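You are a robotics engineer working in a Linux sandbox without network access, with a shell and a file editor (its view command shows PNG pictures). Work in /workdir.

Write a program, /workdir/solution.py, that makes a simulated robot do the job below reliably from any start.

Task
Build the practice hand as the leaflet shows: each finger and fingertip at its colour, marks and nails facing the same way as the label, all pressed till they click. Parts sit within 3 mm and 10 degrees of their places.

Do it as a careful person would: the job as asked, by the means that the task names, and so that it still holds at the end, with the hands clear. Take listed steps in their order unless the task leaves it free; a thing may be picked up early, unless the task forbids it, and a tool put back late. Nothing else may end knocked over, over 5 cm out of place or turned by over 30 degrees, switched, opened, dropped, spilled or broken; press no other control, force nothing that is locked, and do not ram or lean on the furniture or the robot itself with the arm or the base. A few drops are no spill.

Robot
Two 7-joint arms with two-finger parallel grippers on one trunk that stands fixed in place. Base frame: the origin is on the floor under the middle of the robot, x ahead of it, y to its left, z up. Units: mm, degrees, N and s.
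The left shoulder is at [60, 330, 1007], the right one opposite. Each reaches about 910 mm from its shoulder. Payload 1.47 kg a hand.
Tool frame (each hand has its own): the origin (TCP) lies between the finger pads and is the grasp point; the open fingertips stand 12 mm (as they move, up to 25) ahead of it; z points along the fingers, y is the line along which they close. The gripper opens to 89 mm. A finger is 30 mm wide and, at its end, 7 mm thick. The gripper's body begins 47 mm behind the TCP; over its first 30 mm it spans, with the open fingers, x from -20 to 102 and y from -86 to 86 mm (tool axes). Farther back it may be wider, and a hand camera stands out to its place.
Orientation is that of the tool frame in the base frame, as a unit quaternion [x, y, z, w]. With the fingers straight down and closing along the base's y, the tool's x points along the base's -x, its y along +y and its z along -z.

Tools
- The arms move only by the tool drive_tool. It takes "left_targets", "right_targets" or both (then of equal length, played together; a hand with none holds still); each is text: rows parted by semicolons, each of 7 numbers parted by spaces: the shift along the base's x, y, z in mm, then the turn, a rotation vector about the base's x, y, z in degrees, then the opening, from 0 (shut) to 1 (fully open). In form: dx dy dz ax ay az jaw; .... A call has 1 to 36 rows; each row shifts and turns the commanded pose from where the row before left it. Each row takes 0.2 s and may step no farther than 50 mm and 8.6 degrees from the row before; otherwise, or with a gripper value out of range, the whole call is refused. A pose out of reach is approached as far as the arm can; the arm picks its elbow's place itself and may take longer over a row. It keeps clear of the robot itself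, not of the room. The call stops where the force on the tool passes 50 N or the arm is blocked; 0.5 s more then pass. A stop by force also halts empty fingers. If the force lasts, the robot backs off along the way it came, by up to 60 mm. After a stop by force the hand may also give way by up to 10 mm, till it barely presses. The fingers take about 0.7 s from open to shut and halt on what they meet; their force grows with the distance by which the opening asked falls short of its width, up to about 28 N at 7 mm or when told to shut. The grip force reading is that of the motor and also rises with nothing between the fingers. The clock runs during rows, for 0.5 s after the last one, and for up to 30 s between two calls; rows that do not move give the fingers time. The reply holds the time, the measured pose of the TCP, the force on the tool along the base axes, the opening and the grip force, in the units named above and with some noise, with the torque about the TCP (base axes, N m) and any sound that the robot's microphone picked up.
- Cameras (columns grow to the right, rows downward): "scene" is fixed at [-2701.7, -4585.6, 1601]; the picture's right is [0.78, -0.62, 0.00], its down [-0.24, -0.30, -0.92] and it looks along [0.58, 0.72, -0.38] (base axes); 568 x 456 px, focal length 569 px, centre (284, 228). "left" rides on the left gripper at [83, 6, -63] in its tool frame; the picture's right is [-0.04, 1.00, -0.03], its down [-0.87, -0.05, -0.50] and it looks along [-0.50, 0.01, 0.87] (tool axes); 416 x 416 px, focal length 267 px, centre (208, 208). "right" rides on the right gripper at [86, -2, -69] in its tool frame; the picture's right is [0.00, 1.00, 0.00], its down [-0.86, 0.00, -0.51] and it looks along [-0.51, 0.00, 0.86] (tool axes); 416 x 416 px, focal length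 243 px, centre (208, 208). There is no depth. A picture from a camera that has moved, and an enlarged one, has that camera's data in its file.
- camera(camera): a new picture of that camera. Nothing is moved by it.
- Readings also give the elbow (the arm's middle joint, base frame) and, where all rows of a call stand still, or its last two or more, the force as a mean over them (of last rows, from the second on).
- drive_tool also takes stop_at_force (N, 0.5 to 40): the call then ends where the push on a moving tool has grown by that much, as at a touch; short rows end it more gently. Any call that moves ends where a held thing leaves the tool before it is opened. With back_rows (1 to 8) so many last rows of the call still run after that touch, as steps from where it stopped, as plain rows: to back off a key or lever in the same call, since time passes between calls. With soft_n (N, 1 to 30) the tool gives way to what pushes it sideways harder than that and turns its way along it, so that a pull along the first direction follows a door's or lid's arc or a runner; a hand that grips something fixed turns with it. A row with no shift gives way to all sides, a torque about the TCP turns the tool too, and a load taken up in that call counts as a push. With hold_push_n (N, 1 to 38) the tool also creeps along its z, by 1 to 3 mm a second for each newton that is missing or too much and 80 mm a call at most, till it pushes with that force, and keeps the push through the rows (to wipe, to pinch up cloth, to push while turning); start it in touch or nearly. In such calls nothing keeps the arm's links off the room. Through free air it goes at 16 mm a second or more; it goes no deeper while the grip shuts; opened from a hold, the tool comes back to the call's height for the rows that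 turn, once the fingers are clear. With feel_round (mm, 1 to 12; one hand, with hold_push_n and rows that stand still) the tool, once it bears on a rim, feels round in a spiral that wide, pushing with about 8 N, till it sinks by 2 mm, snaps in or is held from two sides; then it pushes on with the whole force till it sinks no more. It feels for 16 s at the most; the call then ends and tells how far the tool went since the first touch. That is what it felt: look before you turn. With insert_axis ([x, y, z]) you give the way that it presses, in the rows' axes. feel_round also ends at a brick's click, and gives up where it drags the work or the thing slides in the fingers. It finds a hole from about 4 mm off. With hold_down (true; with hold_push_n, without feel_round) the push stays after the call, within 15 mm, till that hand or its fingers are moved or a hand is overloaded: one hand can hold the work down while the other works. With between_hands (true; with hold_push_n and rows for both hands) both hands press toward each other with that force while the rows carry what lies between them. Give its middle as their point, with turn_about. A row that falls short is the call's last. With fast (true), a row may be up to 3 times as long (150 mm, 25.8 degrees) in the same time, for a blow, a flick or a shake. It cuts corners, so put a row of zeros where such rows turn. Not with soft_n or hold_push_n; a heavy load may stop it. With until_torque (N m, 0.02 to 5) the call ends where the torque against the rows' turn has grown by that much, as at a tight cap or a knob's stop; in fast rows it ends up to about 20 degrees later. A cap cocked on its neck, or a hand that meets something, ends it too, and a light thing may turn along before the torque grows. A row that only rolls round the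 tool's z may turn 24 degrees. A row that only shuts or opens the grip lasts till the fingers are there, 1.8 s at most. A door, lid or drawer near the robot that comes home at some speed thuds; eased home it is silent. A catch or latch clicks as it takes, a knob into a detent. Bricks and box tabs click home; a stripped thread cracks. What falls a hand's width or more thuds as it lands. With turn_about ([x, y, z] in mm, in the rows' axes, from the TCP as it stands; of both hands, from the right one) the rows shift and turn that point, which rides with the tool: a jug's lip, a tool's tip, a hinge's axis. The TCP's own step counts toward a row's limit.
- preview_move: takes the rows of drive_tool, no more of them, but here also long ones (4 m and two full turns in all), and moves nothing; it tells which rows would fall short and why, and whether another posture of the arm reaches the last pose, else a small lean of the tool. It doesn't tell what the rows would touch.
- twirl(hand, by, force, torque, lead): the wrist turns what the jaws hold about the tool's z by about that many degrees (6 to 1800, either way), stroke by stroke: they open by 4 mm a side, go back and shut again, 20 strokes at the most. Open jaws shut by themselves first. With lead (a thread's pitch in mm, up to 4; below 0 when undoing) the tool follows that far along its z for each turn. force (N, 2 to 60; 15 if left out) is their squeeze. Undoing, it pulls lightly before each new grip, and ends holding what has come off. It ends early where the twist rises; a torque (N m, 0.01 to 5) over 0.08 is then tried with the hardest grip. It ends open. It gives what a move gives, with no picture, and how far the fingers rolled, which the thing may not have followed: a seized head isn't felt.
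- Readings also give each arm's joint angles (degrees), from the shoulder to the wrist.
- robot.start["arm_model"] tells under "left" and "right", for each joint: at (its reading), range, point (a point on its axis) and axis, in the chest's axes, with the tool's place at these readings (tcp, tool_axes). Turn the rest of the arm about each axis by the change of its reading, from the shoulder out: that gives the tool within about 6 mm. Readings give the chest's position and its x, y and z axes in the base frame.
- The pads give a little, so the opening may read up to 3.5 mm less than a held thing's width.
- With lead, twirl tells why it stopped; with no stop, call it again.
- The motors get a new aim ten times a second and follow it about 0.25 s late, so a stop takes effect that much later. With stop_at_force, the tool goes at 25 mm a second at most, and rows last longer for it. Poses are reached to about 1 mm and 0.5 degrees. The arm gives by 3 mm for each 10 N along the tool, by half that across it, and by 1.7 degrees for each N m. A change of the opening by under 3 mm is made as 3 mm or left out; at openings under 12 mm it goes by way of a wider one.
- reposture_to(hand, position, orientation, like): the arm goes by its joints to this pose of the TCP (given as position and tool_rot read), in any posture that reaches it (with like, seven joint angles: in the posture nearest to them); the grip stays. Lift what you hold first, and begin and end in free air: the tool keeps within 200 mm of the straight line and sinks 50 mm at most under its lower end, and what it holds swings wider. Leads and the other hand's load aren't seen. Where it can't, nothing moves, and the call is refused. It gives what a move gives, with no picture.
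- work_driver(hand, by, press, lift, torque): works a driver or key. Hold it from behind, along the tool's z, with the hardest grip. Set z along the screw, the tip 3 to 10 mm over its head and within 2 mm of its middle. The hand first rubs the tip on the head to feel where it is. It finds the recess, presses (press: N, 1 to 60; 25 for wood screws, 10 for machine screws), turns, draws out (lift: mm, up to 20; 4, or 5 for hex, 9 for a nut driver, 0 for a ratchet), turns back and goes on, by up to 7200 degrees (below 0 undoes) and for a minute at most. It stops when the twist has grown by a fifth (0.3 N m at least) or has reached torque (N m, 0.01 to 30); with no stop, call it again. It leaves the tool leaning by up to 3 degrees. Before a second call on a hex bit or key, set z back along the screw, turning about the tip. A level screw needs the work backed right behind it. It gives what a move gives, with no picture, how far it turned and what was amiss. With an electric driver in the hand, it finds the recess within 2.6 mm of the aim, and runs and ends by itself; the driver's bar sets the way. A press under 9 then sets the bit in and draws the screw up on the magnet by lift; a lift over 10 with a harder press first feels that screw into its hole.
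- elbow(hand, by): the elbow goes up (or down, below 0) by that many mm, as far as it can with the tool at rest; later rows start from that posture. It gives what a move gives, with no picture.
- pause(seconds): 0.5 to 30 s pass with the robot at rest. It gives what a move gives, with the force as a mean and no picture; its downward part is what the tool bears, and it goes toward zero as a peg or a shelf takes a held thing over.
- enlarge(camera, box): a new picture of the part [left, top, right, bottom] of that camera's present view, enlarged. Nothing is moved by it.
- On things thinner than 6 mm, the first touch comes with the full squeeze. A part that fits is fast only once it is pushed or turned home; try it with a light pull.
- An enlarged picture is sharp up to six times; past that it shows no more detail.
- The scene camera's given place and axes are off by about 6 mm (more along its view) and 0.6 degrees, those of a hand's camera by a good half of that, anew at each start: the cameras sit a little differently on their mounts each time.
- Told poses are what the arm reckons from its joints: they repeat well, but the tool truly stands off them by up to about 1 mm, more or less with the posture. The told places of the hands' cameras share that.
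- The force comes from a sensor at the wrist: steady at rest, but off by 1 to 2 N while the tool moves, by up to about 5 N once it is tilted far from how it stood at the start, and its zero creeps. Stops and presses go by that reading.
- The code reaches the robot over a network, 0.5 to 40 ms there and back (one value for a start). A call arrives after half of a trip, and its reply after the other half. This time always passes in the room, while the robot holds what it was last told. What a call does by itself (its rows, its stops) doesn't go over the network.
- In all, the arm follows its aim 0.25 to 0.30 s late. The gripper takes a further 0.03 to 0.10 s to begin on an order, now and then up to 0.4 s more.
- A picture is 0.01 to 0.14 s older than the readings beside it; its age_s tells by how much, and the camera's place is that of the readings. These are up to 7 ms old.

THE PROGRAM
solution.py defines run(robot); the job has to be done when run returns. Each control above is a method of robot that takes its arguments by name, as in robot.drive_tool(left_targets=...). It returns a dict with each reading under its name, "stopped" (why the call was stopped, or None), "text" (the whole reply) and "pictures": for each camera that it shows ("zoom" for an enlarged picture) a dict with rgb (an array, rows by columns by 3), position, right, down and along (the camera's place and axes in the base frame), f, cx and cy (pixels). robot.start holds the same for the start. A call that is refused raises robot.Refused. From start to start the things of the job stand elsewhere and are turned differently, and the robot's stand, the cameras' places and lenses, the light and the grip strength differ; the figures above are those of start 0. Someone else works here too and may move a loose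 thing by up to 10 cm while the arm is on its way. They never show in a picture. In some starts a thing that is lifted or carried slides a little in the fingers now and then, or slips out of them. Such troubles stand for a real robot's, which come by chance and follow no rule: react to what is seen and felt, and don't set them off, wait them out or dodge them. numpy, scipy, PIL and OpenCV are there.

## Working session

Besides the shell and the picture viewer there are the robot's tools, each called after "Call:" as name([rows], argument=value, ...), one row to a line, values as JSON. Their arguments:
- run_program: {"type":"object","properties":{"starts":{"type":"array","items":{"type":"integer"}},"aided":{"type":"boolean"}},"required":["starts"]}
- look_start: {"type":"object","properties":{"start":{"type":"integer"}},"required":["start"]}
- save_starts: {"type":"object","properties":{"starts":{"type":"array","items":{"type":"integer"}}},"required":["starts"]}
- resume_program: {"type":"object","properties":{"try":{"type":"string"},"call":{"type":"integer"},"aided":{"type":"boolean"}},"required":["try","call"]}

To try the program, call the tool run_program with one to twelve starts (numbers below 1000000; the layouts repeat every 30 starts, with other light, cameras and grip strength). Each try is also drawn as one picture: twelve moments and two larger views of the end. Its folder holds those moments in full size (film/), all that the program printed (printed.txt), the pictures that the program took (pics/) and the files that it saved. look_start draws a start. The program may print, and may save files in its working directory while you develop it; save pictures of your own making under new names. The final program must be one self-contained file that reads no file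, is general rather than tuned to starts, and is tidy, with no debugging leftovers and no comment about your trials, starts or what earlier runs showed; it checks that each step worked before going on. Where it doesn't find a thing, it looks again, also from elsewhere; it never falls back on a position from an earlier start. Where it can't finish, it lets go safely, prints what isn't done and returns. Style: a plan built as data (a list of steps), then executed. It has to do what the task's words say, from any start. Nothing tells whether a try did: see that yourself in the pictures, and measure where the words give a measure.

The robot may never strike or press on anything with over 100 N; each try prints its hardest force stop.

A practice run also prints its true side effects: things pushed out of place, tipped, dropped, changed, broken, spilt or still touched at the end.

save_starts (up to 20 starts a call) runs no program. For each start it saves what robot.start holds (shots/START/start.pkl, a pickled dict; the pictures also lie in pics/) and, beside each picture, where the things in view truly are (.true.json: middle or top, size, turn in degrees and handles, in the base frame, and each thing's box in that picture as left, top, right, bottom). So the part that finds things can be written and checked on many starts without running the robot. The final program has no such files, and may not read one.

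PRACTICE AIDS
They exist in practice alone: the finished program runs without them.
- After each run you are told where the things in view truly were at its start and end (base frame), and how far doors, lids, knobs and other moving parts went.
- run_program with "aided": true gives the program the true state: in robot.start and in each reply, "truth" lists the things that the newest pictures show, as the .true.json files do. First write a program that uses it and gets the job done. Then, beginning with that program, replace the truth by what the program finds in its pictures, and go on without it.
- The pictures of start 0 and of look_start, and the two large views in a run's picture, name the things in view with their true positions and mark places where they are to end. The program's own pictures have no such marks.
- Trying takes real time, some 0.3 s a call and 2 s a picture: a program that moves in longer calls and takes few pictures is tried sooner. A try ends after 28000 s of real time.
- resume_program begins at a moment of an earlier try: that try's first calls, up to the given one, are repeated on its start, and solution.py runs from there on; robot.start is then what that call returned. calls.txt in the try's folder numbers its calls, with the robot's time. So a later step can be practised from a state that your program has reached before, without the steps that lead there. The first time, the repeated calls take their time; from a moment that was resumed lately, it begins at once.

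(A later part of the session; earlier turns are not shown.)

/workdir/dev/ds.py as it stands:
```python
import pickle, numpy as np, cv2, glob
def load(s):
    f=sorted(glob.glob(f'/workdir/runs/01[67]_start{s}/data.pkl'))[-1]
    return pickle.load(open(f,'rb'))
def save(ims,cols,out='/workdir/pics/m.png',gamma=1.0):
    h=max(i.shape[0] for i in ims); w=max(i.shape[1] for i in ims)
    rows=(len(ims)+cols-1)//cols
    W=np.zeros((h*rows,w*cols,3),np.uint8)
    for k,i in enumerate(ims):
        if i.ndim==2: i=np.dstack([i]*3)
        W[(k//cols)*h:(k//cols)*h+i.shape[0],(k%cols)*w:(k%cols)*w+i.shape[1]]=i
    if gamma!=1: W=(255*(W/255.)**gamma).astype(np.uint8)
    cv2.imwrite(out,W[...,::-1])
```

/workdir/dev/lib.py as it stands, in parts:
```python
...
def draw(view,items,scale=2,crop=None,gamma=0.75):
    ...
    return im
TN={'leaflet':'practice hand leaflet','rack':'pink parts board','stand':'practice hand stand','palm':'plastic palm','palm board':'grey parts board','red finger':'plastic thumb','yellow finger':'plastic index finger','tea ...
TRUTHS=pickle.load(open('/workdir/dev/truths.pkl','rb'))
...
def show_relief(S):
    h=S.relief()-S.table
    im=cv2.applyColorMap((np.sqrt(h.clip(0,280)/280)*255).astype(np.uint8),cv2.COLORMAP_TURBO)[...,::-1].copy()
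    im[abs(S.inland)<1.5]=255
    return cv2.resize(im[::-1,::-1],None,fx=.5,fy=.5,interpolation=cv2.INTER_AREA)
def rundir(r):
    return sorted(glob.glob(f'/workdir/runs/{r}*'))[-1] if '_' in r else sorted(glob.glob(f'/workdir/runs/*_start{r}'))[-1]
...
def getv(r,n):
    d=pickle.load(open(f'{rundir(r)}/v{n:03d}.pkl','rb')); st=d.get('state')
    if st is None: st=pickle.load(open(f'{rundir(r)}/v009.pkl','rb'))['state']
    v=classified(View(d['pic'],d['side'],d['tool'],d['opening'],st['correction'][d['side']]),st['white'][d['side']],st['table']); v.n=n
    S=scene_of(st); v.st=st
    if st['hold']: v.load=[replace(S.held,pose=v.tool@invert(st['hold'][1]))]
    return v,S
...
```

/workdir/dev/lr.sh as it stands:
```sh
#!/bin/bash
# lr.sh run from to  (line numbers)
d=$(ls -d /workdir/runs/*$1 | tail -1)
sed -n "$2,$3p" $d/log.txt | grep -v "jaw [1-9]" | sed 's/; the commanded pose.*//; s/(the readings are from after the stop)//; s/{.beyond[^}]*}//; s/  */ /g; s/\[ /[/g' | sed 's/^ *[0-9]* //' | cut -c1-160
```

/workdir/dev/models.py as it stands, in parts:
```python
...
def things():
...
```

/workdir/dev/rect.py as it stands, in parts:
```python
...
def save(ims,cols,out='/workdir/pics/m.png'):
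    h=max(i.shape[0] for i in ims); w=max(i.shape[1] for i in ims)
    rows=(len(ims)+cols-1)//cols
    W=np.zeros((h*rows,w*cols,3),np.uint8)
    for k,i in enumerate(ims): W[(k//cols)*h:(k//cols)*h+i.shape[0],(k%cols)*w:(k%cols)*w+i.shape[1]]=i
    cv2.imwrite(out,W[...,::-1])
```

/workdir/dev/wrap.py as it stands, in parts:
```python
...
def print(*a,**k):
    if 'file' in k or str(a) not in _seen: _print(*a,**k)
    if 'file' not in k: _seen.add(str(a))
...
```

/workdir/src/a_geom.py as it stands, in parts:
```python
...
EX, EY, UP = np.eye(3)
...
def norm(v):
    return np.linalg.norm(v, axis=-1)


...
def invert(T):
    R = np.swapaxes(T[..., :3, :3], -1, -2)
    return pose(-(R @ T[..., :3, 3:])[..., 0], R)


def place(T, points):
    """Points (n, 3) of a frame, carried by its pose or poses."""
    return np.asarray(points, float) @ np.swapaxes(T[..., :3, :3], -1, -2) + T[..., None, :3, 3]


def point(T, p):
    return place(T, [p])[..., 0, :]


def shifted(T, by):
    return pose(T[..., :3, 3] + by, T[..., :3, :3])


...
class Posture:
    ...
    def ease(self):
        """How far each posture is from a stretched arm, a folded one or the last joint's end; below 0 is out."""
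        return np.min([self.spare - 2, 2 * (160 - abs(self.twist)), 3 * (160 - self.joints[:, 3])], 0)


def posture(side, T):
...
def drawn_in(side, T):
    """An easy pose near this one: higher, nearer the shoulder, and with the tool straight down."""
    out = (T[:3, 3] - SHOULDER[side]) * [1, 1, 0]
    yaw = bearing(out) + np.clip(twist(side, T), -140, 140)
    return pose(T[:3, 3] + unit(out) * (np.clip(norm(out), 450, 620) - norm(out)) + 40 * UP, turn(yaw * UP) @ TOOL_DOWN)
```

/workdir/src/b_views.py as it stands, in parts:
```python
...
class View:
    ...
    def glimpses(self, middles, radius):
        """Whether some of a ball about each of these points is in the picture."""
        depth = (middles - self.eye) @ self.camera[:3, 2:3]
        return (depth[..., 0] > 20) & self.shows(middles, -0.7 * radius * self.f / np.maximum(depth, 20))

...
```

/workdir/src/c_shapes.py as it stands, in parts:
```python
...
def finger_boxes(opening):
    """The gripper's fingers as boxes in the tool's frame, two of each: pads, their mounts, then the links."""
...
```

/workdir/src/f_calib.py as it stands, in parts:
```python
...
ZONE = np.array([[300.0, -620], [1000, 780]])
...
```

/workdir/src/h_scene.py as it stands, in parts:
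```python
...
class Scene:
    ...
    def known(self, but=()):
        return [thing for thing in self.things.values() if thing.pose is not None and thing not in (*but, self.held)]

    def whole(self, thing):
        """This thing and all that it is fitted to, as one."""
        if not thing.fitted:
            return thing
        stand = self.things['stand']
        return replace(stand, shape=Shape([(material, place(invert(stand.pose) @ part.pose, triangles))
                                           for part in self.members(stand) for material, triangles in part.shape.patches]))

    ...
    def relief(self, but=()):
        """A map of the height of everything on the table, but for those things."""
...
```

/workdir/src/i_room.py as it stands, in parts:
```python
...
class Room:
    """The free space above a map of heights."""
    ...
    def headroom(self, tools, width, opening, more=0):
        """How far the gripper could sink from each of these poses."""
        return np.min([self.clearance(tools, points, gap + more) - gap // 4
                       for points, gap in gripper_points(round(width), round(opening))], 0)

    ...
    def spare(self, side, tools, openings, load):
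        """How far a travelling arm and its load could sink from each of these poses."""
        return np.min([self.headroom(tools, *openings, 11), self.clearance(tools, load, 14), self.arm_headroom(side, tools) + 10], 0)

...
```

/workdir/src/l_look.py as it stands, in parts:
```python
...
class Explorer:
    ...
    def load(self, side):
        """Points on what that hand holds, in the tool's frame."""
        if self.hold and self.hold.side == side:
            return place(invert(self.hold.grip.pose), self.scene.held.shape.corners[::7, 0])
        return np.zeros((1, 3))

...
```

```bash
cd /workdir; export OMP_NUM_THREADS=1; cat > /tmp/t.py <<'E'
exec(open('/workdir/dev/lib.py').read())
r='035_start92'
v,S=getv(r,98); w,_=getv(r,99)
room=Room(S.relief()); side='right'
start,goal=v.tool,w.tool
np.set_printoptions(precision=0)
for vias in ([], [drawn_in(side, start), drawn_in(side, goal)]):
    way=room.way(side,[start,*vias,goal],[57,89],np.zeros((1,3)))
    print(posture(side,way).ease().min())
    if not vias: print(np.column_stack([way[:,:3,3],100*way[:,:3,2],100*way[:,:3,0],room.spare('right',way,[57,89],np.zeros((1,3))),point(way,(110,0,-80)),posture(side,way).joints]))
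print(room.spare(side,shifted(start,np.arange(0,130,10)[:,None]*UP),[57,89],np.zeros((1,3))))
print(room.headroom(shifted(start,np.arange(0,130,10)[:,None]*UP),57,89))
hand=place(S.things['stand'].pose,S.whole(S.things['stand']).shape.corners.reshape(-1,3))
for h in range(0,130,20):
    P=place(invert(shifted(start,h*UP)),hand); k=np.argmin(norm(P[:,:2])+1000*(P[:,2]>20)); print(h,P[k],hand[k])
print(finger_boxes(89))
E
python3 /tmp/t.py
```

```text
127.64722951393139
[[ 570. -120.  956.   48.  -72.  -50.   28.  -42.   87.   14.  563. -108. 1091.   44.   23.    0.  103.  -60.   80.  126.]
 [ 573. -124.  957.   44.  -66.  -60.   33.  -51.   80.   24.  573. -127. 1093.   41.   20.    0.  103.  -55.   75.  122.]
 [ 575. -128.  957.   40.  -59.  -70.   37.  -59.   71.   40.  584. -146. 1092.   38.   18.    0.  104.  -49.   71.  118.]
 [ 577. -132.  958.   35.  -51.  -78.   41.  -67.   62.   95.  594. -164. 1089.   35.   16.    0.  104.  -43.   67.  112.]
 [ 579. -136.  959.   30.  -42.  -86.   45.  -73.   52.  153.  604. -182. 1084.   32.   15.    0.  104.  -35.   64.  107.]
 [ 581. -139.  959.   24.  -33.  -91.   47.  -78.   41.  154.  614. -199. 1077.   29.   14.    0.  104.  -27.   62.  100.]
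 [ 584. -143.  960.   18.  -23.  -96.   49.  -82.   29.  156.  623. -216. 1068.   26.   14.    0.  103.  -19.   61.   93.]
 [ 586. -147.  961.   12.  -12.  -99.   50.  -85.   17.  158.  632. -231. 1058.   23.   14.    0.  101.  -10.   61.   87.]
 [ 588. -151.  961.    5.   -2. -100.   50.  -86.    4.  160.  639. -244. 1046.   19.   15.    0.   99.   -2.   63.   80.]
 [ 590. -155.  962.   -1.    9. -100.   50.  -86.   -9.  160.  646. -257. 1032.   16.   17.    0.   97.    6.   66.   74.]]
107.06203396657759
[-108.  -98.  -88.  -78.  -68.  -58.  -48.  -38.  -28.  -18.   -8.    2.   12.]
[-96. -86. -76. -66. -56. -46. -36. -26. -16.  -6.   4.  14.  24.]
0 [  5. -84. -69.] [609. -26. 873.]
20 [  6. -84. -67.] [610. -28. 893.]
40 [-10. -83. -54.] [611. -31. 893.]
60 [-16. -84. -50.] [612. -31. 905.]
80 [ -0. -88. -60.] [615. -28. 944.]
100 [-18. -88. -50.] [615. -28. 944.]
120 [-34. -89. -39.] [616. -29. 944.]
[[[-15.  45. -26.]
  [ 15.  52.  12.]]

 [[-15. -52. -26.]
  [ 15. -45.  12.]]

 [[ -8.  52. -48.]
  [  8.  59.   2.]]

 [[ -8. -59. -48.]
  [  8. -52.   2.]]

 [[-10.  48. -48.]
  [ 10.  62. -19.]]

 [[-10. -62. -48.]
  [ 10. -48. -19.]]

 [[-10.  49. -50.]
  [ 10.  75. -32.]]

 [[-10. -75. -50.]
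  [ 10. -49. -32.]]

 [[-10.  14. -60.]
  [ 10.  86. -44.]]

 [[-10. -86. -60.]
  [ 10. -14. -44.]]]
```

```bash
cd /workdir; export OMP_NUM_THREADS=1; dev/lr.sh 035_start106 34 104; awk '$1>=100 && $1<=122' runs/035_start106/trace.txt
```

```text
c58 grip left w56 lean 49 twist 123 padend [-0. -2.9 -1.6] total 13.0
c61 see v25 palm 0.62 d[0. -0.1 -0.6] r[0.7 -0.1 -1.1] err[-1 1 1]
c61 grip left w56 lean 50 twist 123 padend [-0. -2.9 -1.6] total 13.3
c64 feel None off [-1.3 -0.7 -0.1] F [-1. -0.2 0.7]
c66 jaw 0 -> 55.9 F [-1.7 -0.4 4.6]
c67 inhand v26 0.42 d[0.2 -4.3 0.5] r[-2.7 -0.3 -5.5] err[-1 -1 0]
c69 next stand [681.4 228.7 793.2] z[0 0 100] yaw-27 lean 42 twist 76 cam low
c73 inhand v28 0.28 d[4.9 -0.7 -0.6] r[-3.2 -5.2 3.7] err[0 4 -2]
c75 feel 21.7 off [0.3 -0.4 21.7] F [0. -0.4 0.2]
c76 push 6 moved [-0.1 0.3 -0.5] 0.9deg F [0.1 -1.4 4.1] op 55.6
c77 ! ['left hand out of reach, approached as far as the arm can: row 2 (row 2: the arm is stretched; short by 0.0 mm and 0.0 degrees)']
c77 push 6 out of reach moved [2.3 -6.5 -4.6] 2.5deg F [2.4 -2.7 3.7] op 55.6
c78 ! ['left hand out of reach, approached as far as the arm can: row 3 (row 3: the arm is stretched; short by 0.0 mm and 0.0 degrees)']
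c78 push 6 out of reach moved [0. 0. 0.] 0.1deg F [1.2 -1.5 4.9] op 55.6
c80 push 3 moved [0. 0. 0.] 0.2deg F [-0.9 -2.8 0.8] op 55.6
c86 see v31 palm 0.10 REJECTED d[-4.6 -8.2 -1.7] r[-5.6 5.6 1.6] err[6 5 -14]
c86 grip left w29 lean 0 twist -18 padend [-5. 0. 87.7] total 0.6
c88 see v32 palm -0.01 REJECTED d[-23.3 -6.6 -3.2] r[-4.9 12.5 -4.9] err[-3 12 -15]
c88 HUNT palm [666.8 236.2 849.2]
c94 see v35 palm 0.26 REJECTED d[-3.7 -4.8 0.1] r[-2. 1.6 5.3] err[3 5 -13]
c94 see v35 palm 0.39 REJECTED d[-8.4 0.1 7. ] r[7.9 3.5 2.6] err[-1 3 -7]
c100 see v38 palm 0.28 REJECTED d[-3.6 -5.6 1.4] r[-0.6 1.7 3.6] err[2 4 -12]
c100 see v38 palm 0.25 REJECTED d[4.1 -5.8 -4.5] r[-3.2 -3.6 -0.5] err[6 6 -20]
c106 see v41 palm 0.18 REJECTED d[-6.1 -9.7 1.8] r[-4. 1.9 4.6] err[0 4 -12]
c106 see v41 palm 0.51 d[-176.3 330.3 -28.9] r[-10.9 -5. 31.9] err[-5 385 -44]
c109 SETBACK the left arm did not get there (None)
c118 HUNT palm [654.8 612.8 818.6]
c119 STOP None stopped in row 10 (left hand): the force on the tool passed its limit at 67 N 
c119 push None stopped in row 10 (left hand): the force on the tool passed its limit at 67 N 
c119 SETBACK the left arm did not get there (stopped in row 10 (left hand): the force on the tool passed its limit at 67 N 
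c120 STOP None stopped in row 6 (left hand): the force on the tool passed its limit at 69 N 
c120 push None stopped in row 6 (left hand): the force on the tool passed its limit at 69 N 
c120 SETBACK the left arm did not get there (stopped in row 6 (left hand): the force on the tool passed its limit at 69 N 
c126 see v49 palm 0.07 REJECTED d[-11. 1.2 -0.7] r[-2.2 5.8 4.1] err[-11 387 -44]
c126 see v49 palm 0.30 REJECTED d[-173.8 -17.5 39.9] r[71.9 91.9 64.1] err[-103 345 -73]
c132 see v52 palm 0.11 REJECTED d[-9.7 -8.3 -2.8] r[-8. 6.7 0.4] err[-8 384 -46]
c132 see v52 palm 0.49 d[-29.6 68.1 27.3] r[100.6 3.5 -1.9] err[-33 387 -85]
c132 SETBACK there was no room to take it
c133 HUNT stand [681.4 228.7 792.2]
c138 REPOSTURE [20 30 0 75 0 75 140] got [21 30 -1 74 0 75 140] [641.1, 114.4, 973.7] 
c140 see v55 stand 0.16 REJECTED d[-0.7 0.3 0.2] r[0. -0. 0.5] 
c140 see v55 stand 0.16 REJECTED d[43.1 -415.2 -0.8] r[0. 0. 124.2] 
c146 see v58 stand 0.19 REJECTED d[-0.5 0.4 0.2] r[0. -0. 0.2] 
c146 see v58 stand 0.19 REJECTED d[393.1 -342.4 -1.1] r[-0. -0. -165.2] 
c152 see v61 stand 0.16 REJECTED d[-1.4 0.1 -0.2] r[-0. 0. 0.9] 
c152 see v61 stand 0.18 REJECTED d[32. -372.5 -0.6] r[0. 0. 124.4] 
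c158 see v64 stand 0.39 REJECTED d[-1.2 0.7 -0.4] r[0. 0. 0.5] 
c158 see v64 stand 0.38 d[-1.2 0.9 -0.7] r[0. 0. 0.7] 
c166 HUNT palm [626.8 614.9 777.9]
c172 see v71 palm -0.20 REJECTED d[-0.8 2.6 0.3] r[1.5 0.6 -0.3] err[-33 386 -84]
c172 see v71 palm 0.23 REJECTED d[-72. 1.8 -304.1] r[-8.6 -117.5 -120.7] err[-112 743 -32]
c178 see v74 palm -0.39 REJECTED d[1.2 1.1 0.7] r[1.1 -0.9 -1.4] err[-33 387 -85]
c178 see v74 palm 0.30 REJECTED d[-181.5 -1.6 -36.6] r[-149.9 9.7 -69.5] err[-179 512 -72]
c184 see v77 palm -0.43 REJECTED d[1.1 -1.4 0.4] r[-1.5 -0.9 -1.4] err[-33 387 -85]
c184 see v77 palm 0.28 REJECTED d[-56.9 12.8 -352.8] r[4.4 -63.6 -4.4] err[-171 774 -77]
c190 see v80 palm -0.42 REJECTED d[0.5 1.3 -0. ] r[1.5 -0.7 -1. ] err[-33 387 -85]
c190 see v80 palm 0.22 REJECTED d[-189.3 -5.9 -358.9] r[-92. -0.1 0.8] err[-264 783 -38]
c196 see v83 palm -0.42 REJECTED d[0.4 -1.5 -0.3] r[0.5 -0.5 -1. ] err[-33 387 -87]
c196 see v83 palm 0.34 REJECTED d[151.7 40.6 -233.2] r[14. -77.6 5.2] err[48 692 -65]
c197 REPOSTURE [-21 30 0 69 0 80 -140] got [-22 30 1 70 -1 80 -140] [638.2, 553.1, 1005.5] 
c198 SETBACK the left arm did not get there (None)
c199 SETBACK the left arm did not get there (None)
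c205 see v86 palm -0.38 REJECTED d[0.3 2.1 -0.8] r[3. 0.5 -1.8] err[-32 388 -86]
c205 see v86 palm 0.37 REJECTED d[-231.3 4.1 -366.2] r[-99.9 3.2 -119.8] err[-235 794 -66]
c211 see v89 palm -0.37 REJECTED d[2.7 -0.6 1.5] r[-0.4 -1.7 0.2] err[-32 386 -85]
c211 see v89 palm 0.45 d[-18.6 3.5 470.5] r[-78.2 -27.2 -20.1] err[-12 -25 -18]
c211 SETBACK there was no room to take it
c212 grip left w29 lean 8 twist -12 padend [-5. 0. 87.7] total 0.6
c214 see v90 palm -0.21 REJECTED d[-3.9 1.3 -0.8] r[0.8 2.7 -2.6] err[-12 -24 -18]
101 drive left [767.0, 283.4, 962.4] [  8  48 -18  52  30  76  30] [-0.4, -0.1, -0.1] 88.9
103 drive left [760.6, 165.0, 957.0] [ 28  61 -24  32  -5  84  -3] [-0.3, 0.1, 0.4] 88.9
105 drive left [783.1, 250.7, 971.7] [  -2   47   12   53   -2   68 -154] [-0.2, -0.2, -0.1] 88.9
107 drive left [627.5, 556.5, 1093.2] [ -17   20   -4   73   -3   78 -140] [-0.3, 0.0, 0.1] 88.9
109 drive left [671.4, 556.7, 1027.8] [ -4  52 -25  33  -2 100   0] [4.0, 2.0, 14.9] 89.2
110 drive left [663.0, 553.4, 1036.1] [ -4  51 -25  34  -1 101  -1] [-0.2, -0.1, 0.1] 88.9
111 drive left [667.4, 512.6, 997.5] [ 15  41 -35  65  -9  81  26] [-0.3, -0.2, 0.3] 88.9
113 drive left [628.5, 556.2, 1095.3] [ -15   20   -7   72   -2   78 -141] [-0.3, -0.2, 0.1] 88.9
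115 drive left [672.0, 556.2, 1015.6] [ -5  54 -27  33   1 100  -1] [0.0, -0.2, 0.2] 88.9
117 drive left [629.0, 556.8, 1093.7] [ -14   20   -7   72   -2   78 -141] [-0.3, -0.2, 0.0] 88.9
119 drive left [688.9, 563.3, 1031.8] [ -10   46   -7   42  -14   90 -152] [-0.9, -1.7, 4.3] 90.0
120 drive left [683.7, 547.0, 1031.6] [  -8   43   -7   48  -16   90 -151] [-2.5, 2.0, 2.8] 88.9
121 drive left [660.1, 618.2, 1107.7] [ -6  34 -24  54  -5  81 -44] [-0.1, -0.1, 0.2] 88.9
```

```bash
cd /workdir; export OMP_NUM_THREADS=1; cat > /tmp/t.py <<'E'
exec(open('/workdir/dev/lib.py').read())
r='035_start106'; ims=[]
for n in (26,28,30,31,33,35,41,43,47):
    v,S=getv(r,n); im=draw(v,[(t.shape,t.pose) for t in S.known()+v.load if v.glimpses(t.middle,t.shape.radius) and n<30],1); cv2.putText(im,str(n),(4,18),0,.6,(255,255,0),2); ims.append(im)
for r,n in (('035_start106',41),('035_start92',151)):
    v,S=getv(r,n); im=show_relief(S); k=416/max(im.shape[:2]); im=cv2.resize(im,None,fx=k,fy=k); ims.append(np.pad(im,((0,416-im.shape[0]),(0,416-im.shape[1]),(0,0))))
    for m in range(1,60):
        t=pickle.load(open(f'{rundir(r)}/v{m:03d}.pkl','rb'))['truth']
        if 'practice hand leaflet' in t: print(t['practice hand leaflet']); break
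ims.append(draw(v,[],1))
print(ZONE); save(ims,4)
E
python3 /tmp/t.py
```

```text
{'name': 'practice hand leaflet', 'centre': [580.0, 774.0, 901.0], 'size': [420.0, 193.0, 265.0], 'yaw': -82.0, 'tilt': 0, 'foot_top_z': [769.0, 1034.0]}
{'name': 'practice hand leaflet', 'centre': [689.0, 573.0, 902.0], 'size': [420.0, 193.0, 265.0], 'yaw': -90.0, 'tilt': 0, 'foot_top_z': [769.0, 1034.0]}
[[ 300. -620.]
 [1000.  780.]]
```

View /workdir/pics/m.png

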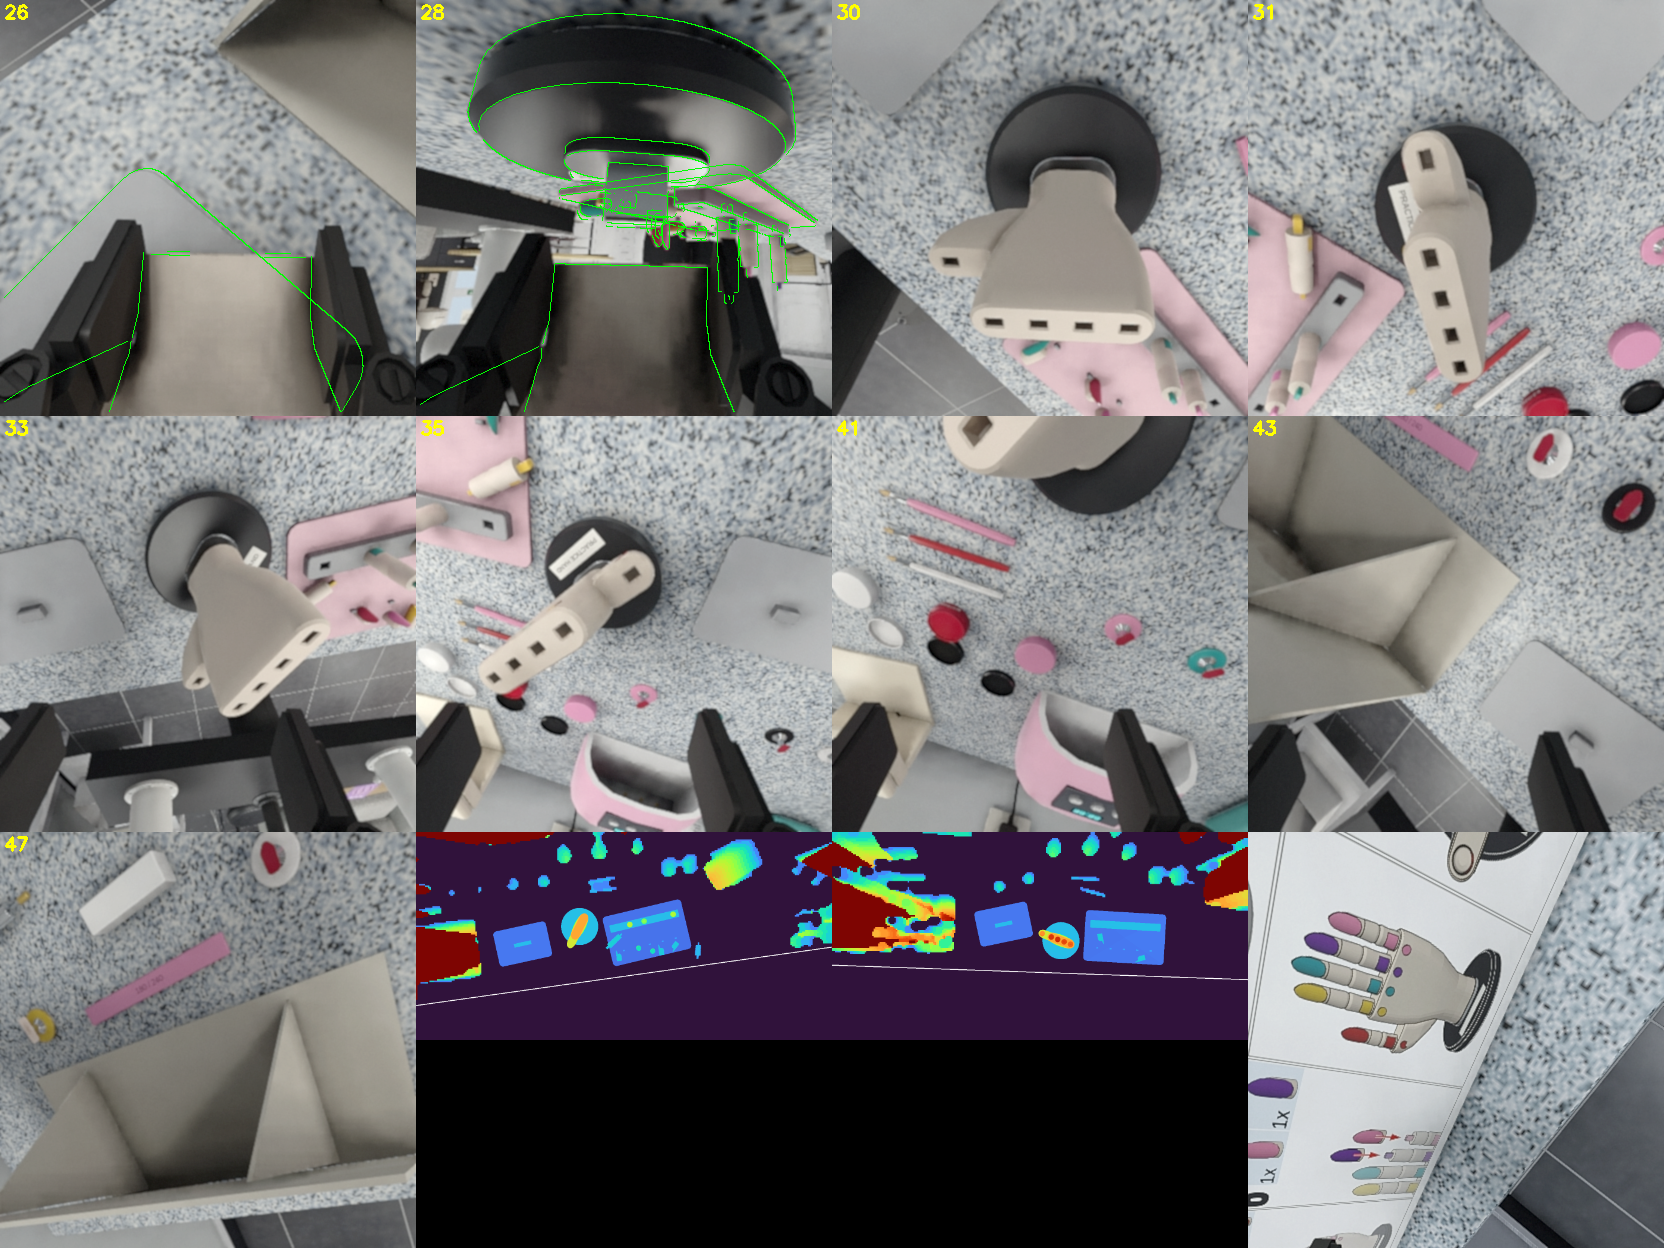

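```bash
cd /workdir; export OMP_NUM_THREADS=1; dev/lr.sh 035_start91 28 62; dev/lr.sh 035_start91 112 146;  awk '$1>=54 && $1<=68' runs/035_start91/trace.txt
```

```text
c42 REPOSTURE [-1 23 34 97 -18 68 -80] got [0 23 34 97 -18 68 -81] [551.1, 84.3, 928.5] 
c43 REPOSTURE [27 16 0 92 0 72 -92] got [26 16 1 92 0 71 -92] [557.5, 76.4, 991.8] 
c45 see v17 stand 0.64 d[-1.1 -0.7 1.6] r[0. 0. 0.3] 
c45 grip left w56 lean 42 twist -123 padend [-0. -4.6 0.9] total 9.7
c48 see v18 palm 0.39 d[-2.8 11.9 1.9] r[7.8 2.8 -2.5] err[-2 -1 2]
c48 grip left w56 lean 42 twist -120 padend [-0. -2.6 5.6] total 10.6
c51 feel None off [0.1 -0.2 -0.5] F [0.7 -0.5 1.7]
c53 jaw 0 -> 55.3 F [0.9 -0.2 5. ]
c54 inhand v19 0.36 d[2.6 -8.2 6. ] r[-7.4 -1.7 1. ] err[-2 -6 0]
c56 next stand [607.2 75.3 786. ] z[0 0 100] yaw23 lean 53 twist -43 cam high
c60 inhand v21 0.16 d[1.1 1.3 -7. ] r[3.8 -3.2 14.3] err[-5 14 7]
c61 STOP 6 stopped in row 3 (left hand): the force on the tool changed by as much as was asked
c62 feel 34.5 off [0.2 -0.8 34.5] F [0.2 -0.4 0.1]
c63 push 6 moved [0.5 -1.4 -3.5] 1.8deg F [1.6 -2. 2.2] op 52.5
c64 STOP None stopped in row 2 (left hand): the held thing left the tool
c64 push 6 stopped in row 2 (left hand): the held thing left the tool
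c64 SETBACK the palm is no longer in the grip
c67 REPOSTURE [-4 27 25 108 36 43 -83] got [-5 28 25 108 36 43 -82] [586.3, 55.9, 865.5] 
c68 REPOSTURE [23 25 0 94 0 61 -43] got [23 25 0 94 0 61 -43] [596.3, 98.2, 904.0] 
c68 SETBACK the palm is no longer in the grip
c68 HUNT palm [596.3 98.7 829.9]
c74 see v24 palm -0.35 REJECTED d[-5. -2.5 -1.7] r[-0.8 2.4 -5.3] err[-103 369 -3]
c74 see v24 palm 0.78 d[191.9 67.6 293.7] r[-3.5 42.9 -11.2] err[-2 0 0]
c74 HUNT stand [607.2 75.3 785. ]
c80 see v27 stand 0.56 d[0.2 0.1 0.5] r[-0. 0. 0.] 
c80 grip right w56 lean 41 twist -101 padend [-0. -2.6 5.6] total 11.6
c83 see v28 palm 0.65 d[-0.8 -0.7 1.9] r[0.4 0.1 -0.9] err[-2 -2 -1]
c83 grip left w56 lean 6 twist 137 padend [-0. -10.5 13.4] total 15.9
c86 see v29 palm 0.66 d[1. 0.7 -1.3] r[-0.2 0.1 1. ] err[-1 0 0]
c86 grip right w56 lean 41 twist -101 padend [-0. -2.6 5.6] total 11.7
c89 see v30 palm 0.64 d[-1. -0.7 1.1] r[0.2 -0.1 -1.1] err[-2 -1 -1]
c89 grip left w56 lean 6 twist 137 padend [-0. -10.5 13.4] total 15.9
c92 see v31 palm 0.66 d[0.9 1. -0.9] r[-0.2 -0. 0.9] err[-1 0 0]
c92 grip right w56 lean 41 twist -101 padend [-0. -2.6 5.6] total 11.7
c161 see v47 yellow finger -0.36 REJECTED d[1.2 0.6 1.3] r[-6.6 2. 8.8] err[-151 101 6]
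c161 see v47 yellow finger 0.66 d[30.5 -156.9 81. ] r[2.1 1.7 9.7] err[-1 -2 -3]
c161 grip right w17 lean 13 twist 74 padend [-1.4 -0.3 24.3] total 20.1
c163 see v48 yellow finger 0.70 d[1.1 0.1 -0.2] r[1.1 -1.5 -0.9] err[-1 -2 -2]
c163 grip right w17 lean 14 twist 74 padend [-1.4 -0.3 16.3] total 20.2
c166 feel 5.5 off [0.6 -0. 5.5] F [0. -1.2 2.3]
c166 SETBACK the pads met something on their way down
c167 grip right w17 lean 14 twist -106 padend [-1.4 -0.3 8.3] total 20.4
c169 see v49 yellow finger 0.67 d[-0.1 0.3 0.5] r[1.1 0.2 -9. ] err[-2 -2 -1]
c169 grip right w17 lean 14 twist -105 padend [-1.3 -0.5 8.3] total 20.4
c172 feel 6.4 off [0.2 -0.1 6.4] F [0.1 -0.7 1.9]
c172 SETBACK the pads met something on their way down
c173 grip right w17 lean 14 twist -105 padend [-1.3 -0.5 8.3] total 22.3
c175 see v50 yellow finger 0.67 d[0. 0.2 0.2] r[0. -0.1 -0.3] err[-2 -3 -1]
c175 grip right w17 lean 14 twist -105 padend [-1.3 -0.5 8.3] total 22.3
c178 feel 6.3 off [0.4 0.2 6.3] F [0.2 -0.9 1.9]
c178 SETBACK the pads met something on their way down
c179 grip right w17 lean 14 twist 75 padend [-1.3 -0.5 8.3] total 22.3
c181 see v51 yellow finger 0.69 d[0.4 -1.1 -0.8] r[0.2 0.2 -0.5] err[0 -2 -1]
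c181 grip right w17 lean 14 twist 76 padend [-1.3 -0.6 16.3] total 22.6
c184 feel 5.3 off [0.6 -0.1 5.3] F [0.4 -0.9 1.9]
c184 SETBACK the pads met something on their way down
c185 grip right w17 lean 9 twist 76 padend [-3.7 -1.6 32.5] total 23.9
c187 see v52 yellow finger 0.70 d[0.2 0.1 -0.1] r[0. -0.2 -0.3] err[0 -2 -1]
c187 grip right w17 lean 9 twist 76 padend [-3.7 -1.6 32.5] total 24.0
c190 feel -2.5 off [0.1 -1. -2.5] F [-0.1 -1.2 1.9]
c192 jaw 0 -> 17.5 F [-0.4 -1.2 1.2]
c193 inhand v53 0.58 d[0.2 -1. -0.4] r[-0.1 0.1 -2.1] err[0 -2 -1]
c195 next spot [631.7 -349.7 769. ] z[-50 -87 0] yaw-30 lean 11 twist 65 cam high
c197 inhand v54 0.68 d[-0.3 -0.2 0.2] r[-0. 0. -0.2] err[0 -1 -1]
55 drive left [599.2, 386.2, 826.6] [ 16  23 -11 120 -59  43 -60] [0.1, 0.0, 0.7] 55.3
56 drive left [598.6, 386.2, 851.4] [ 16  19 -10 120 -57  45 -64] [0.2, -0.3, -0.1] 55.3
57 drive left [595.1, 99.0, 842.8] [ -30   32   48  121   71   22 -123] [0.0, 0.0, -1.4] 52.5
59 drive left [595.4, 98.8, 837.1] [ -30   33   49  121   72   21 -125] [0.1, -0.5, -1.3] 52.5
61 drive left [595.8, 97.6, 835.9] [ -30   34   49  121   73   21 -126] [0.5, -1.2, 0.3] 52.5
62 drive left [595.9, 98.6, 835.8] [ -30   34   48  120   71   22 -124] [0.2, -0.4, 0.1] 52.5
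63 drive left [596.4, 97.2, 832.3] [ -31   35   50  120   74   22 -128] [1.6, -2.0, 2.2] 52.5
64 drive left [596.3, 98.7, 829.9] [ -31   36   50  120   74   21 -128] [-0.1, -0.3, -0.4] 0.0
65 drive left [596.2, 98.2, 849.6] [ -32   32   50  121   73   23 -125] [-0.2, -0.2, -0.1] 0.0
66 drive left [595.9, 98.2, 864.2] [ -32   30   50  121   72   24 -122] [-0.2, -0.3, 0.0] 0.0
67 repos left [586.3, 55.9, 865.5] [ -5  28  25 108  36  43 -82] [-0.1, -0.3, 0.4] 0.0
68 repos left [596.3, 98.2, 904.0] [ 23  25   0  94   0  61 -43] [0.5, -0.3, 0.4] 0.0
```

```bash
cd /workdir; cat src/e_fit.py src/g_find.py
```

```text
# ---------------------------------------------------------------- telling materials by their colour

# Each look: material, its mean (redness, blueness, log brightness) against the table top,
# the spreads of these three, and how redness and blueness go together.
LOOKS = [
    ('red', (1.05, 0.05, -0.7), (0.26, 0.08, 0.45), 0.1),
    ('yellow', (0.27, -0.62, -0.3), (0.08, 0.17, 0.45), 0.0),
    ('teal', (-0.6, -0.01, -0.55), (0.19, 0.06, 0.45), 0.1),
    ('purple', (0.42, 0.62, -0.7), (0.1, 0.17, 0.5), 0.7),
    ('pink', (0.49, 0.15, -0.05), (0.08, 0.055, 0.25), 0.5),
    ('pink', (0.6, 0.19, -0.7), (0.11, 0.08, 0.4), 0.5),
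    ('cream', (0.105, -0.09, 0.1), (0.04, 0.025, 0.3), 0.2),
    ('cream', (0.15, -0.085, -0.55), (0.08, 0.035, 0.35), 0.1),
    ('board', (0.25, 0.03, 0.05), (0.04, 0.027, 0.25), 0.3),
    ('board', (0.31, 0.055, -0.6), (0.05, 0.035, 0.3), 0.3),
    ('table', (0.01, 0.0, 0.0), (0.035, 0.022, 0.3), -0.5),
    ('table', (0.08, 0.02, -0.35), (0.06, 0.022, 0.3), 0.5),
    ('table', (0.01, 0.01, -1.2), (0.05, 0.035, 0.55), 0.0),
]


def tones(rgb):
    level = rgb.mean(-1)
    return np.stack([(rgb[..., 0] - rgb[..., 1]) / (level + 0.15), (rgb[..., 2] - rgb[..., 1]) / (level + 0.15),
                     np.log(level + 0.05)], -1)


def ramp(value, low, high):
    return np.clip((value - low) / (high - low), 0, 1)


def window(view, table, width):
    """A square of pixels about that wide on the table."""
    side = int(np.clip(width * view.f * np.clip(-1.15 * view.camera[2, 2], 0.35, 1) / (view.eye[2] - table), 5, 150)) | 1
    return np.ones((side, side), np.uint8)


def speckled(view, table):
    """From 0 to 1: how surely a pixel lies in the table's speckles and in no smooth patch."""
    grey, square = view.rgb.mean(2, dtype=np.float32), window(view, table, 9)
    if len(square) > 9:
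        return ramp(cv2.erode(cv2.morphologyEx(np.log(blur(grey, 0.8) + 25), cv2.MORPH_GRADIENT, square), square), 0.07, 0.17)
    # From afar the speckles are dots: unlike edges and lines, they curve the brightness both ways.
    xx, yy, xy = (cv2.Sobel(blur(np.sqrt(grey + 10), 0.7), -1, *order) for order in ((2, 0), (0, 2), (1, 1)))
    dots = ndimage.median_filter(cv2.dilate(abs(abs(xx + yy) - np.hypot(xx - yy, 2 * xy)), np.ones((2, 2))), 9)
    return ramp(dots / np.percentile(dots, 85), 0.3, 0.5)


def table_colour(views, table):
    pixels = [blur(view.rgb, 3)[cv2.erode(speckled(view, table), np.ones((15, 15))) > 0.9] for view in views]
    return np.median(np.concatenate(pixels), 0).astype(np.float32)


def classified(view, white, table):
    """The view, with each pixel's share of each material, from 0 to 255."""
    tone = tones(blur(view.rgb / white, 0.9))
    share = np.full(tone.shape[:2] + (len(MATERIALS),), 1e-9, np.float32)
    for material, mean, spread, link in LOOKS:
        a, b, level = np.moveaxis((tone - np.float32(mean)) / np.float32(spread), -1, 0)
        distance = (a**2 + b**2 - 2 * link * a * b) / (1 - link**2) + level**2
        share[..., MATERIALS.index(material)] += (1 + distance / 10)**-6.5 / (np.prod(spread) * np.sqrt(1 - link**2))
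    share /= share.sum(-1, keepdims=True)
    neutral, level, rough = share[..., MATERIALS.index('table')].copy(), tone[..., 2], speckled(view, table)
    rule = {'table': neutral * rough, 'grey': neutral * (1 - rough) * ramp(level, -1.0, -0.6),
            'black': ramp(level, -0.1, -1.0), 'white': (1 - share[..., :5].sum(-1)) * ramp(level, -0.3, 0.05),
            'hole': ramp(cv2.morphologyEx(level, cv2.MORPH_BLACKHAT, window(view, table, 22)), 0.15, 0.45)}
    for material, value in rule.items():
        share[..., MATERIALS.index(material)] = value
    view.share = (255 * share).astype(np.uint8)
    return view


def share_at(view, at, material):
    """How surely these pixels show that material. In deep shade it is as likely as not."""
    column, row = np.moveaxis(np.clip(np.rint(at), 0, view.size - 1).astype(int), -1, 0)
    return np.maximum(view.share[row, column, material], view.share[row, column, MATERIALS.index('black')] / 2) / 255


# ---------------------------------------------------------------- fitting a shape to its edges

def find_edges(view, edge, reach):
    """For each outline point: how far along its normal the picture has that edge, and how surely."""
    steps = np.arange(-reach - 4, reach + 5)
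    line = edge.at[:, None] + steps[:, None] * edge.normal[:, None]
    across = edge.normal[:, None, ::-1] * [1, -1]
    rgb = sum(sample(view.rgb, line + k * across).astype(np.float32) for k in (-2, -1, 0, 1, 2)) / 5
    strength = norm(ndimage.gaussian_filter1d(rgb, 0.8, axis=1, order=1))
    inner = share_at(view, line, edge.inner[:, None])
    outer = np.where(edge.outer[:, None] < 0, 1 - inner, share_at(view, line, edge.outer[:, None]))
    count = 2 * reach + 1
    inside, outside = (sum(share[:, k:k + count] for k in ks) / 3 for share, ks in ((inner, (0, 1, 2)), (outer, (6, 7, 8))))
    before, here, after = (strength[:, k:k + count] for k in (3, 4, 5))
    sure = (0.1 + inside) * (0.2 + outside) * here / (here + 6) * (here >= np.maximum(before, after))
    best = np.arange(len(sure)), (sure * (1 - 0.3 * (steps[4:-4] / reach)**2)).argmax(1)
    return best[1] - reach + vertex(before[best], here[best], after[best]).clip(-0.5, 0.5), sure[best]


def fit(shape, T, views, covers, leeway=(8, 8, 8, 20, 20, 20), frame=np.eye(3), reaches=(4, 4, 2.5, 1.5, 0.9, 0.6), slip=0.002):
    """The pose near T whose edges lie on those in the views, and how well they do, from 0 to about 1.

    The leeway tells how far T may be off, along and about the frame's axes. Each view may be off a little, too,
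    and more so along its line of sight, because the shape's size is not known exactly."""
    sights = [point(T, shape.middle) - view.eye for view in views]
    prior = 1 / np.append(leeway, [norm(sight) * np.array([slip, slip, 0.8 / shape.radius]) for sight in sights])**2
    total = np.zeros(len(prior))
    for reach in reaches:
        centre = point(T, shape.middle)
        rows, misses, sures, grains = [np.zeros((0, len(prior)))], [[]], [[]], [[]]
        for k, (view, cover) in enumerate(zip(views, covers)):
            own, sight = slice(6 + 3 * k, 9 + 3 * k), axes(sights[k], view.camera[:3, 0])
            edge = outline(view, shape, shifted(T, sight @ total[own]), cover)
            if len(edge.at) < 8:
                continue
            points = place(T, edge.points)
            grain = np.maximum((points - view.eye) @ view.camera[:3, 2], 20) / view.f
            miss, sure = find_edges(view, edge, int(np.clip(reach / grain.mean(), 2, 36)))
            slope = -np.sum(edge.normal * view.sightlines(edge.at)[:, :2], 1)
            push = np.column_stack([edge.normal, slope]) @ view.camera[:3, :3].T
            row = np.zeros((len(miss), len(prior)))
            row[:, :3], row[:, 3:6] = push @ frame, np.radians(np.cross(points - centre, push) @ frame)
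            row[:, own] = push @ sight
            rows.append(row), misses.append(miss * grain), grains.append(grain), sures.append(sure)
        rows, misses, sures, grains = (np.concatenate(values) for values in (rows, misses, sures, grains))
        step, weights = np.zeros(len(prior)), sures * 0.2 / (0.15**2 + (0.6 * grains)**2 + (0.1 * reach)**2)
        for tightness in (0.5, 1, 2, 3, 4):
            weighted = rows.T * weights / (1 + ((misses - rows @ step) / np.maximum(reach / tightness, grains))**2)
            step = np.linalg.solve(weighted @ rows + np.diag(prior), weighted @ misses - prior * total)
        total += step
        R = turn(frame @ step[3:6]) @ T[:3, :3]
        T = pose(centre + frame @ step[:3] - R @ shape.middle, R)
    return T, np.sum(sures / (1 + ((misses - rows @ step) / (grains + 0.2))**2)) / (len(sures) + 20)


# ---------------------------------------------------------------- finding a shape in the views

GAIN = np.array([{'cream': 1, 'board': 0.3, 'grey': 1.5, 'black': 0.5, 'white': 3, 'hole': 0.5}.get(name, 3) for name in MATERIALS])


def halo_gain(shape):
    """How much a shape's own colour counts against it just outside it. Small parts often lie close together."""
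    return 0.6 if shape.radius < 60 else 2


@dataclass
class Specks:
    """For each of many directions: points that a shape shows from there, and a ring of points around it.

    The worth of a point is the area it stands for; the ring's is negative."""
    directions: np.ndarray
    points: np.ndarray
    material: np.ndarray
    worth: np.ndarray


@cache
def specks(shape, count=32, size=72):
    k = np.arange(64)
    height = 1 - (k + 0.5) / 32
    directions = heading(k * 137.508) * np.sqrt(1 - height**2)[:, None] + height[:, None] * UP
    grain, far = 2.4 * shape.radius / size, 12 * shape.radius
    kinds, rows = list(dict.fromkeys(shape.material)), []
    for direction in directions:
        view = View(dict(rgb=np.zeros((size, size, 3)), f=far / grain, cx=size / 2, cy=size / 2, along=-direction,
                         right=np.cross(direction, (0.1, 0.2, 1)), position=shape.middle + far * direction))
        face, depth = render(view, shape, np.eye(4))
        outside, nearest = ndimage.distance_transform_edt(face < 0, return_indices=True)
        regions = [((face >= 0) & (shape.material[face] == kind), kind, GAIN[kind]) for kind in kinds]
        row = []
        for region, kind, gain in regions + [((outside > 1.2) & (outside < 5), kinds[0], -halo_gain(shape) * GAIN[kinds[0]])]:
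            at = np.argwhere(region)
            worth = gain * len(at) * grain**2 / count
            at = RANDOM.permutation(at)[np.arange(count) % len(at)] if len(at) else np.zeros((count, 2), int)
            points = place(view.camera, view.sightlines(at[:, ::-1]) * depth[tuple(nearest)][tuple(at.T)][:, None])
            row.append(np.column_stack([points, np.full(count, kind), np.full(count, worth)]))
        rows.append(np.concatenate(row))
    rows = np.array(rows, np.float32)
    return Specks(directions, rows[..., :3], rows[..., 3].astype(int), rows[..., 4])


def evidence(shape, poses, views, covers):
    """For each pose: how much the views speak for it, and how much they could at best."""
    model, total, most = specks(shape), np.zeros(len(poses)), np.zeros(len(poses))
    middles = point(poses, shape.middle)
    for view, cover in zip(views, covers):
        seen = np.flatnonzero(view.glimpses(middles, shape.radius))
        local = (invert(view.camera) @ poses[seen]).astype(np.float32)
        k = ((point(invert(local), (0, 0, 0)) - shape.middle) @ model.directions.T).argmax(1)
        points = model.points[k] @ local[:, :3, :3].swapaxes(1, 2) + local[:, None, :3, 3]
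        at = (view.pixels(points) + 0.5).astype(int)
        inside = np.clip(at, 0, view.size - 1)
        pixel = inside[..., 1] * view.size[0] + inside[..., 0]
        worth = model.worth[k] * (np.all(at == inside, -1) & (cover.ravel()[pixel] > points[..., 2] - 4))
        share = view.share.ravel()[pixel * len(MATERIALS) + model.material[k]] / 255
        total[seen] += np.sum(worth * np.where(worth > 0, 2 * share - 1, share), 1)
        most[seen] += np.sum(np.maximum(worth, 0), 1)
    return total, most


def seeds(view, cover, signs, ground, near):
    """Pixels around which each sign's material has at least its share within its width."""
    good = cover > 50
    for material, width, share in signs:
        good &= cv2.blur(view.share[..., MATERIALS.index(material)], window(view, ground.table, width).shape) > 255 * share
    at = np.argwhere(good)[:, ::-1]
    return at[ground.at_hand(view.on_level(at, ground.table + 15), near)]


def guesses(thing, views, covers, ground, near, count=5000):
    """Resting poses that put a point of the thing's telling material on a pixel of that material."""
    model, kind = specks(thing.shape), MATERIALS.index(thing.signs[0][0])
    anchors, found = model.points[(model.material == kind) & (model.worth > 0)], [np.zeros((0, 4, 4))]
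    pixels = [seeds(view, cover, thing.signs, ground, near) for view, cover in zip(views, covers)]
    weights = np.sqrt([len(at) for at in pixels])
    for view, at, n in zip(views, pixels, (count * weights / max(weights.sum(), 1)).astype(int)):
        if n:
            T = pose(R=turn(RANDOM.uniform(0, 360, (n, 1)) * UP) @ RANDOM.choice(thing.rests, n))
            anchor, at = (T[:, :3, :3] @ RANDOM.choice(anchors, n)[..., None])[..., 0], RANDOM.choice(at, n)
            T[:, 2, 3] = ground.table - place(T, thing.hull)[..., 2].min(1)
            for _ in range(2):
                T[:, :3, 3] = view.on_level(at, T[:, 2, 3] + anchor[:, 2]) - anchor
                T[:, 2, 3] -= ground.gap(thing, T)
            found.append(T)
    return np.concatenate(found)


def crowding(places):
    """For each place, how many earlier ones lie in the same unit cell."""
    cell = np.floor(places) @ 100.0**np.arange(places.shape[1])
    order = np.argsort(cell, kind='stable')
    count = np.empty(len(places))
    count[order] = np.arange(len(places)) - np.searchsorted(cell[order], cell[order])
    return count


def climb(thing, poses, worth, keep=240):
    """The best poses after a search uphill in worth from the most promising ones."""
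    values, size = worth(poses), thing.shape.radius
    for scale in (1, 1, 0.7, 0.7, 0.5, 0.5, 0.35, 0.25, 0.15):
        best = np.argsort(-values)
        places = np.column_stack([point(poses, thing.shape.middle)[:, :2] / (1.5 * size), poses[:, :3, 2] + 0.5])
        best = best[crowding(places[best]) < keep / 10][:keep]
        poses, values, keep = poses[best], values[best], max(int(keep * 0.65), 20)
        jolt = scale * RANDOM.normal(size=(len(poses), 14, 6)) * (RANDOM.random((len(poses), 14, 6)) < 0.6)
        tipping = 0 if thing.flat else 1
        R = turn((jolt[..., 3:] * [7 * tipping, 7 * tipping, 15]).reshape(-1, 3)).reshape(-1, 14, 3, 3) @ poses[:, None, :3, :3]
        if thing.round:
            R = R @ turn(scale * RANDOM.normal(size=(R.size // 9, 1)) * 35 * UP).reshape(R.shape)
        middles = point(poses, thing.shape.middle)[:, None] + jolt[..., :3] * (1.5 + size / 14) * [1, 1, 0.6 * tipping]
        tried = pose(middles - R @ thing.shape.middle, R)
        gained = worth(tried.reshape(-1, 4, 4)).reshape(-1, 14)
        best = np.arange(len(poses)), gained.argmax(1)
        better = gained[best] > values
        poses[better], values[better] = tried[best][better], gained[best][better]
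    return poses[np.argsort(-values)]


def agreement(thing, T, views, covers):
    """How well the views bear this pose out, from -1 to 1; what is barely in view, or in deep shade, scores near 0."""
    shape, total, most = thing.shape, 0, 0.3 * thing.shape.radius**2
    own = [MATERIALS.index(material) for material, _, _ in thing.signs if thing.kind != 'stand']
    for view, cover in zip(views, covers):
        face, depth = render(view, shape, T)
        seen = (face >= 0) & (depth < cover + 0.5)
        if not seen.any():
            continue
        material, grain = shape.material[face[seen]], depth[seen].mean() / view.f
        total += grain**2 * GAIN[material] @ (2 * share_at(view, np.argwhere(seen)[:, ::-1], material) - 1)
        most += grain**2 * GAIN[material].sum()
        off = grain * cv2.distanceTransform((face < 0).astype(np.uint8), cv2.DIST_L2, 3)
        beside = (off > 0.6 + grain) & (off < shape.radius / 9 + grain) & (cover > depth[seen].max())
        total -= grain**2 * view.share[beside][:, own].sum(0) @ GAIN[own] * halo_gain(shape) / 255
    return total / most
```

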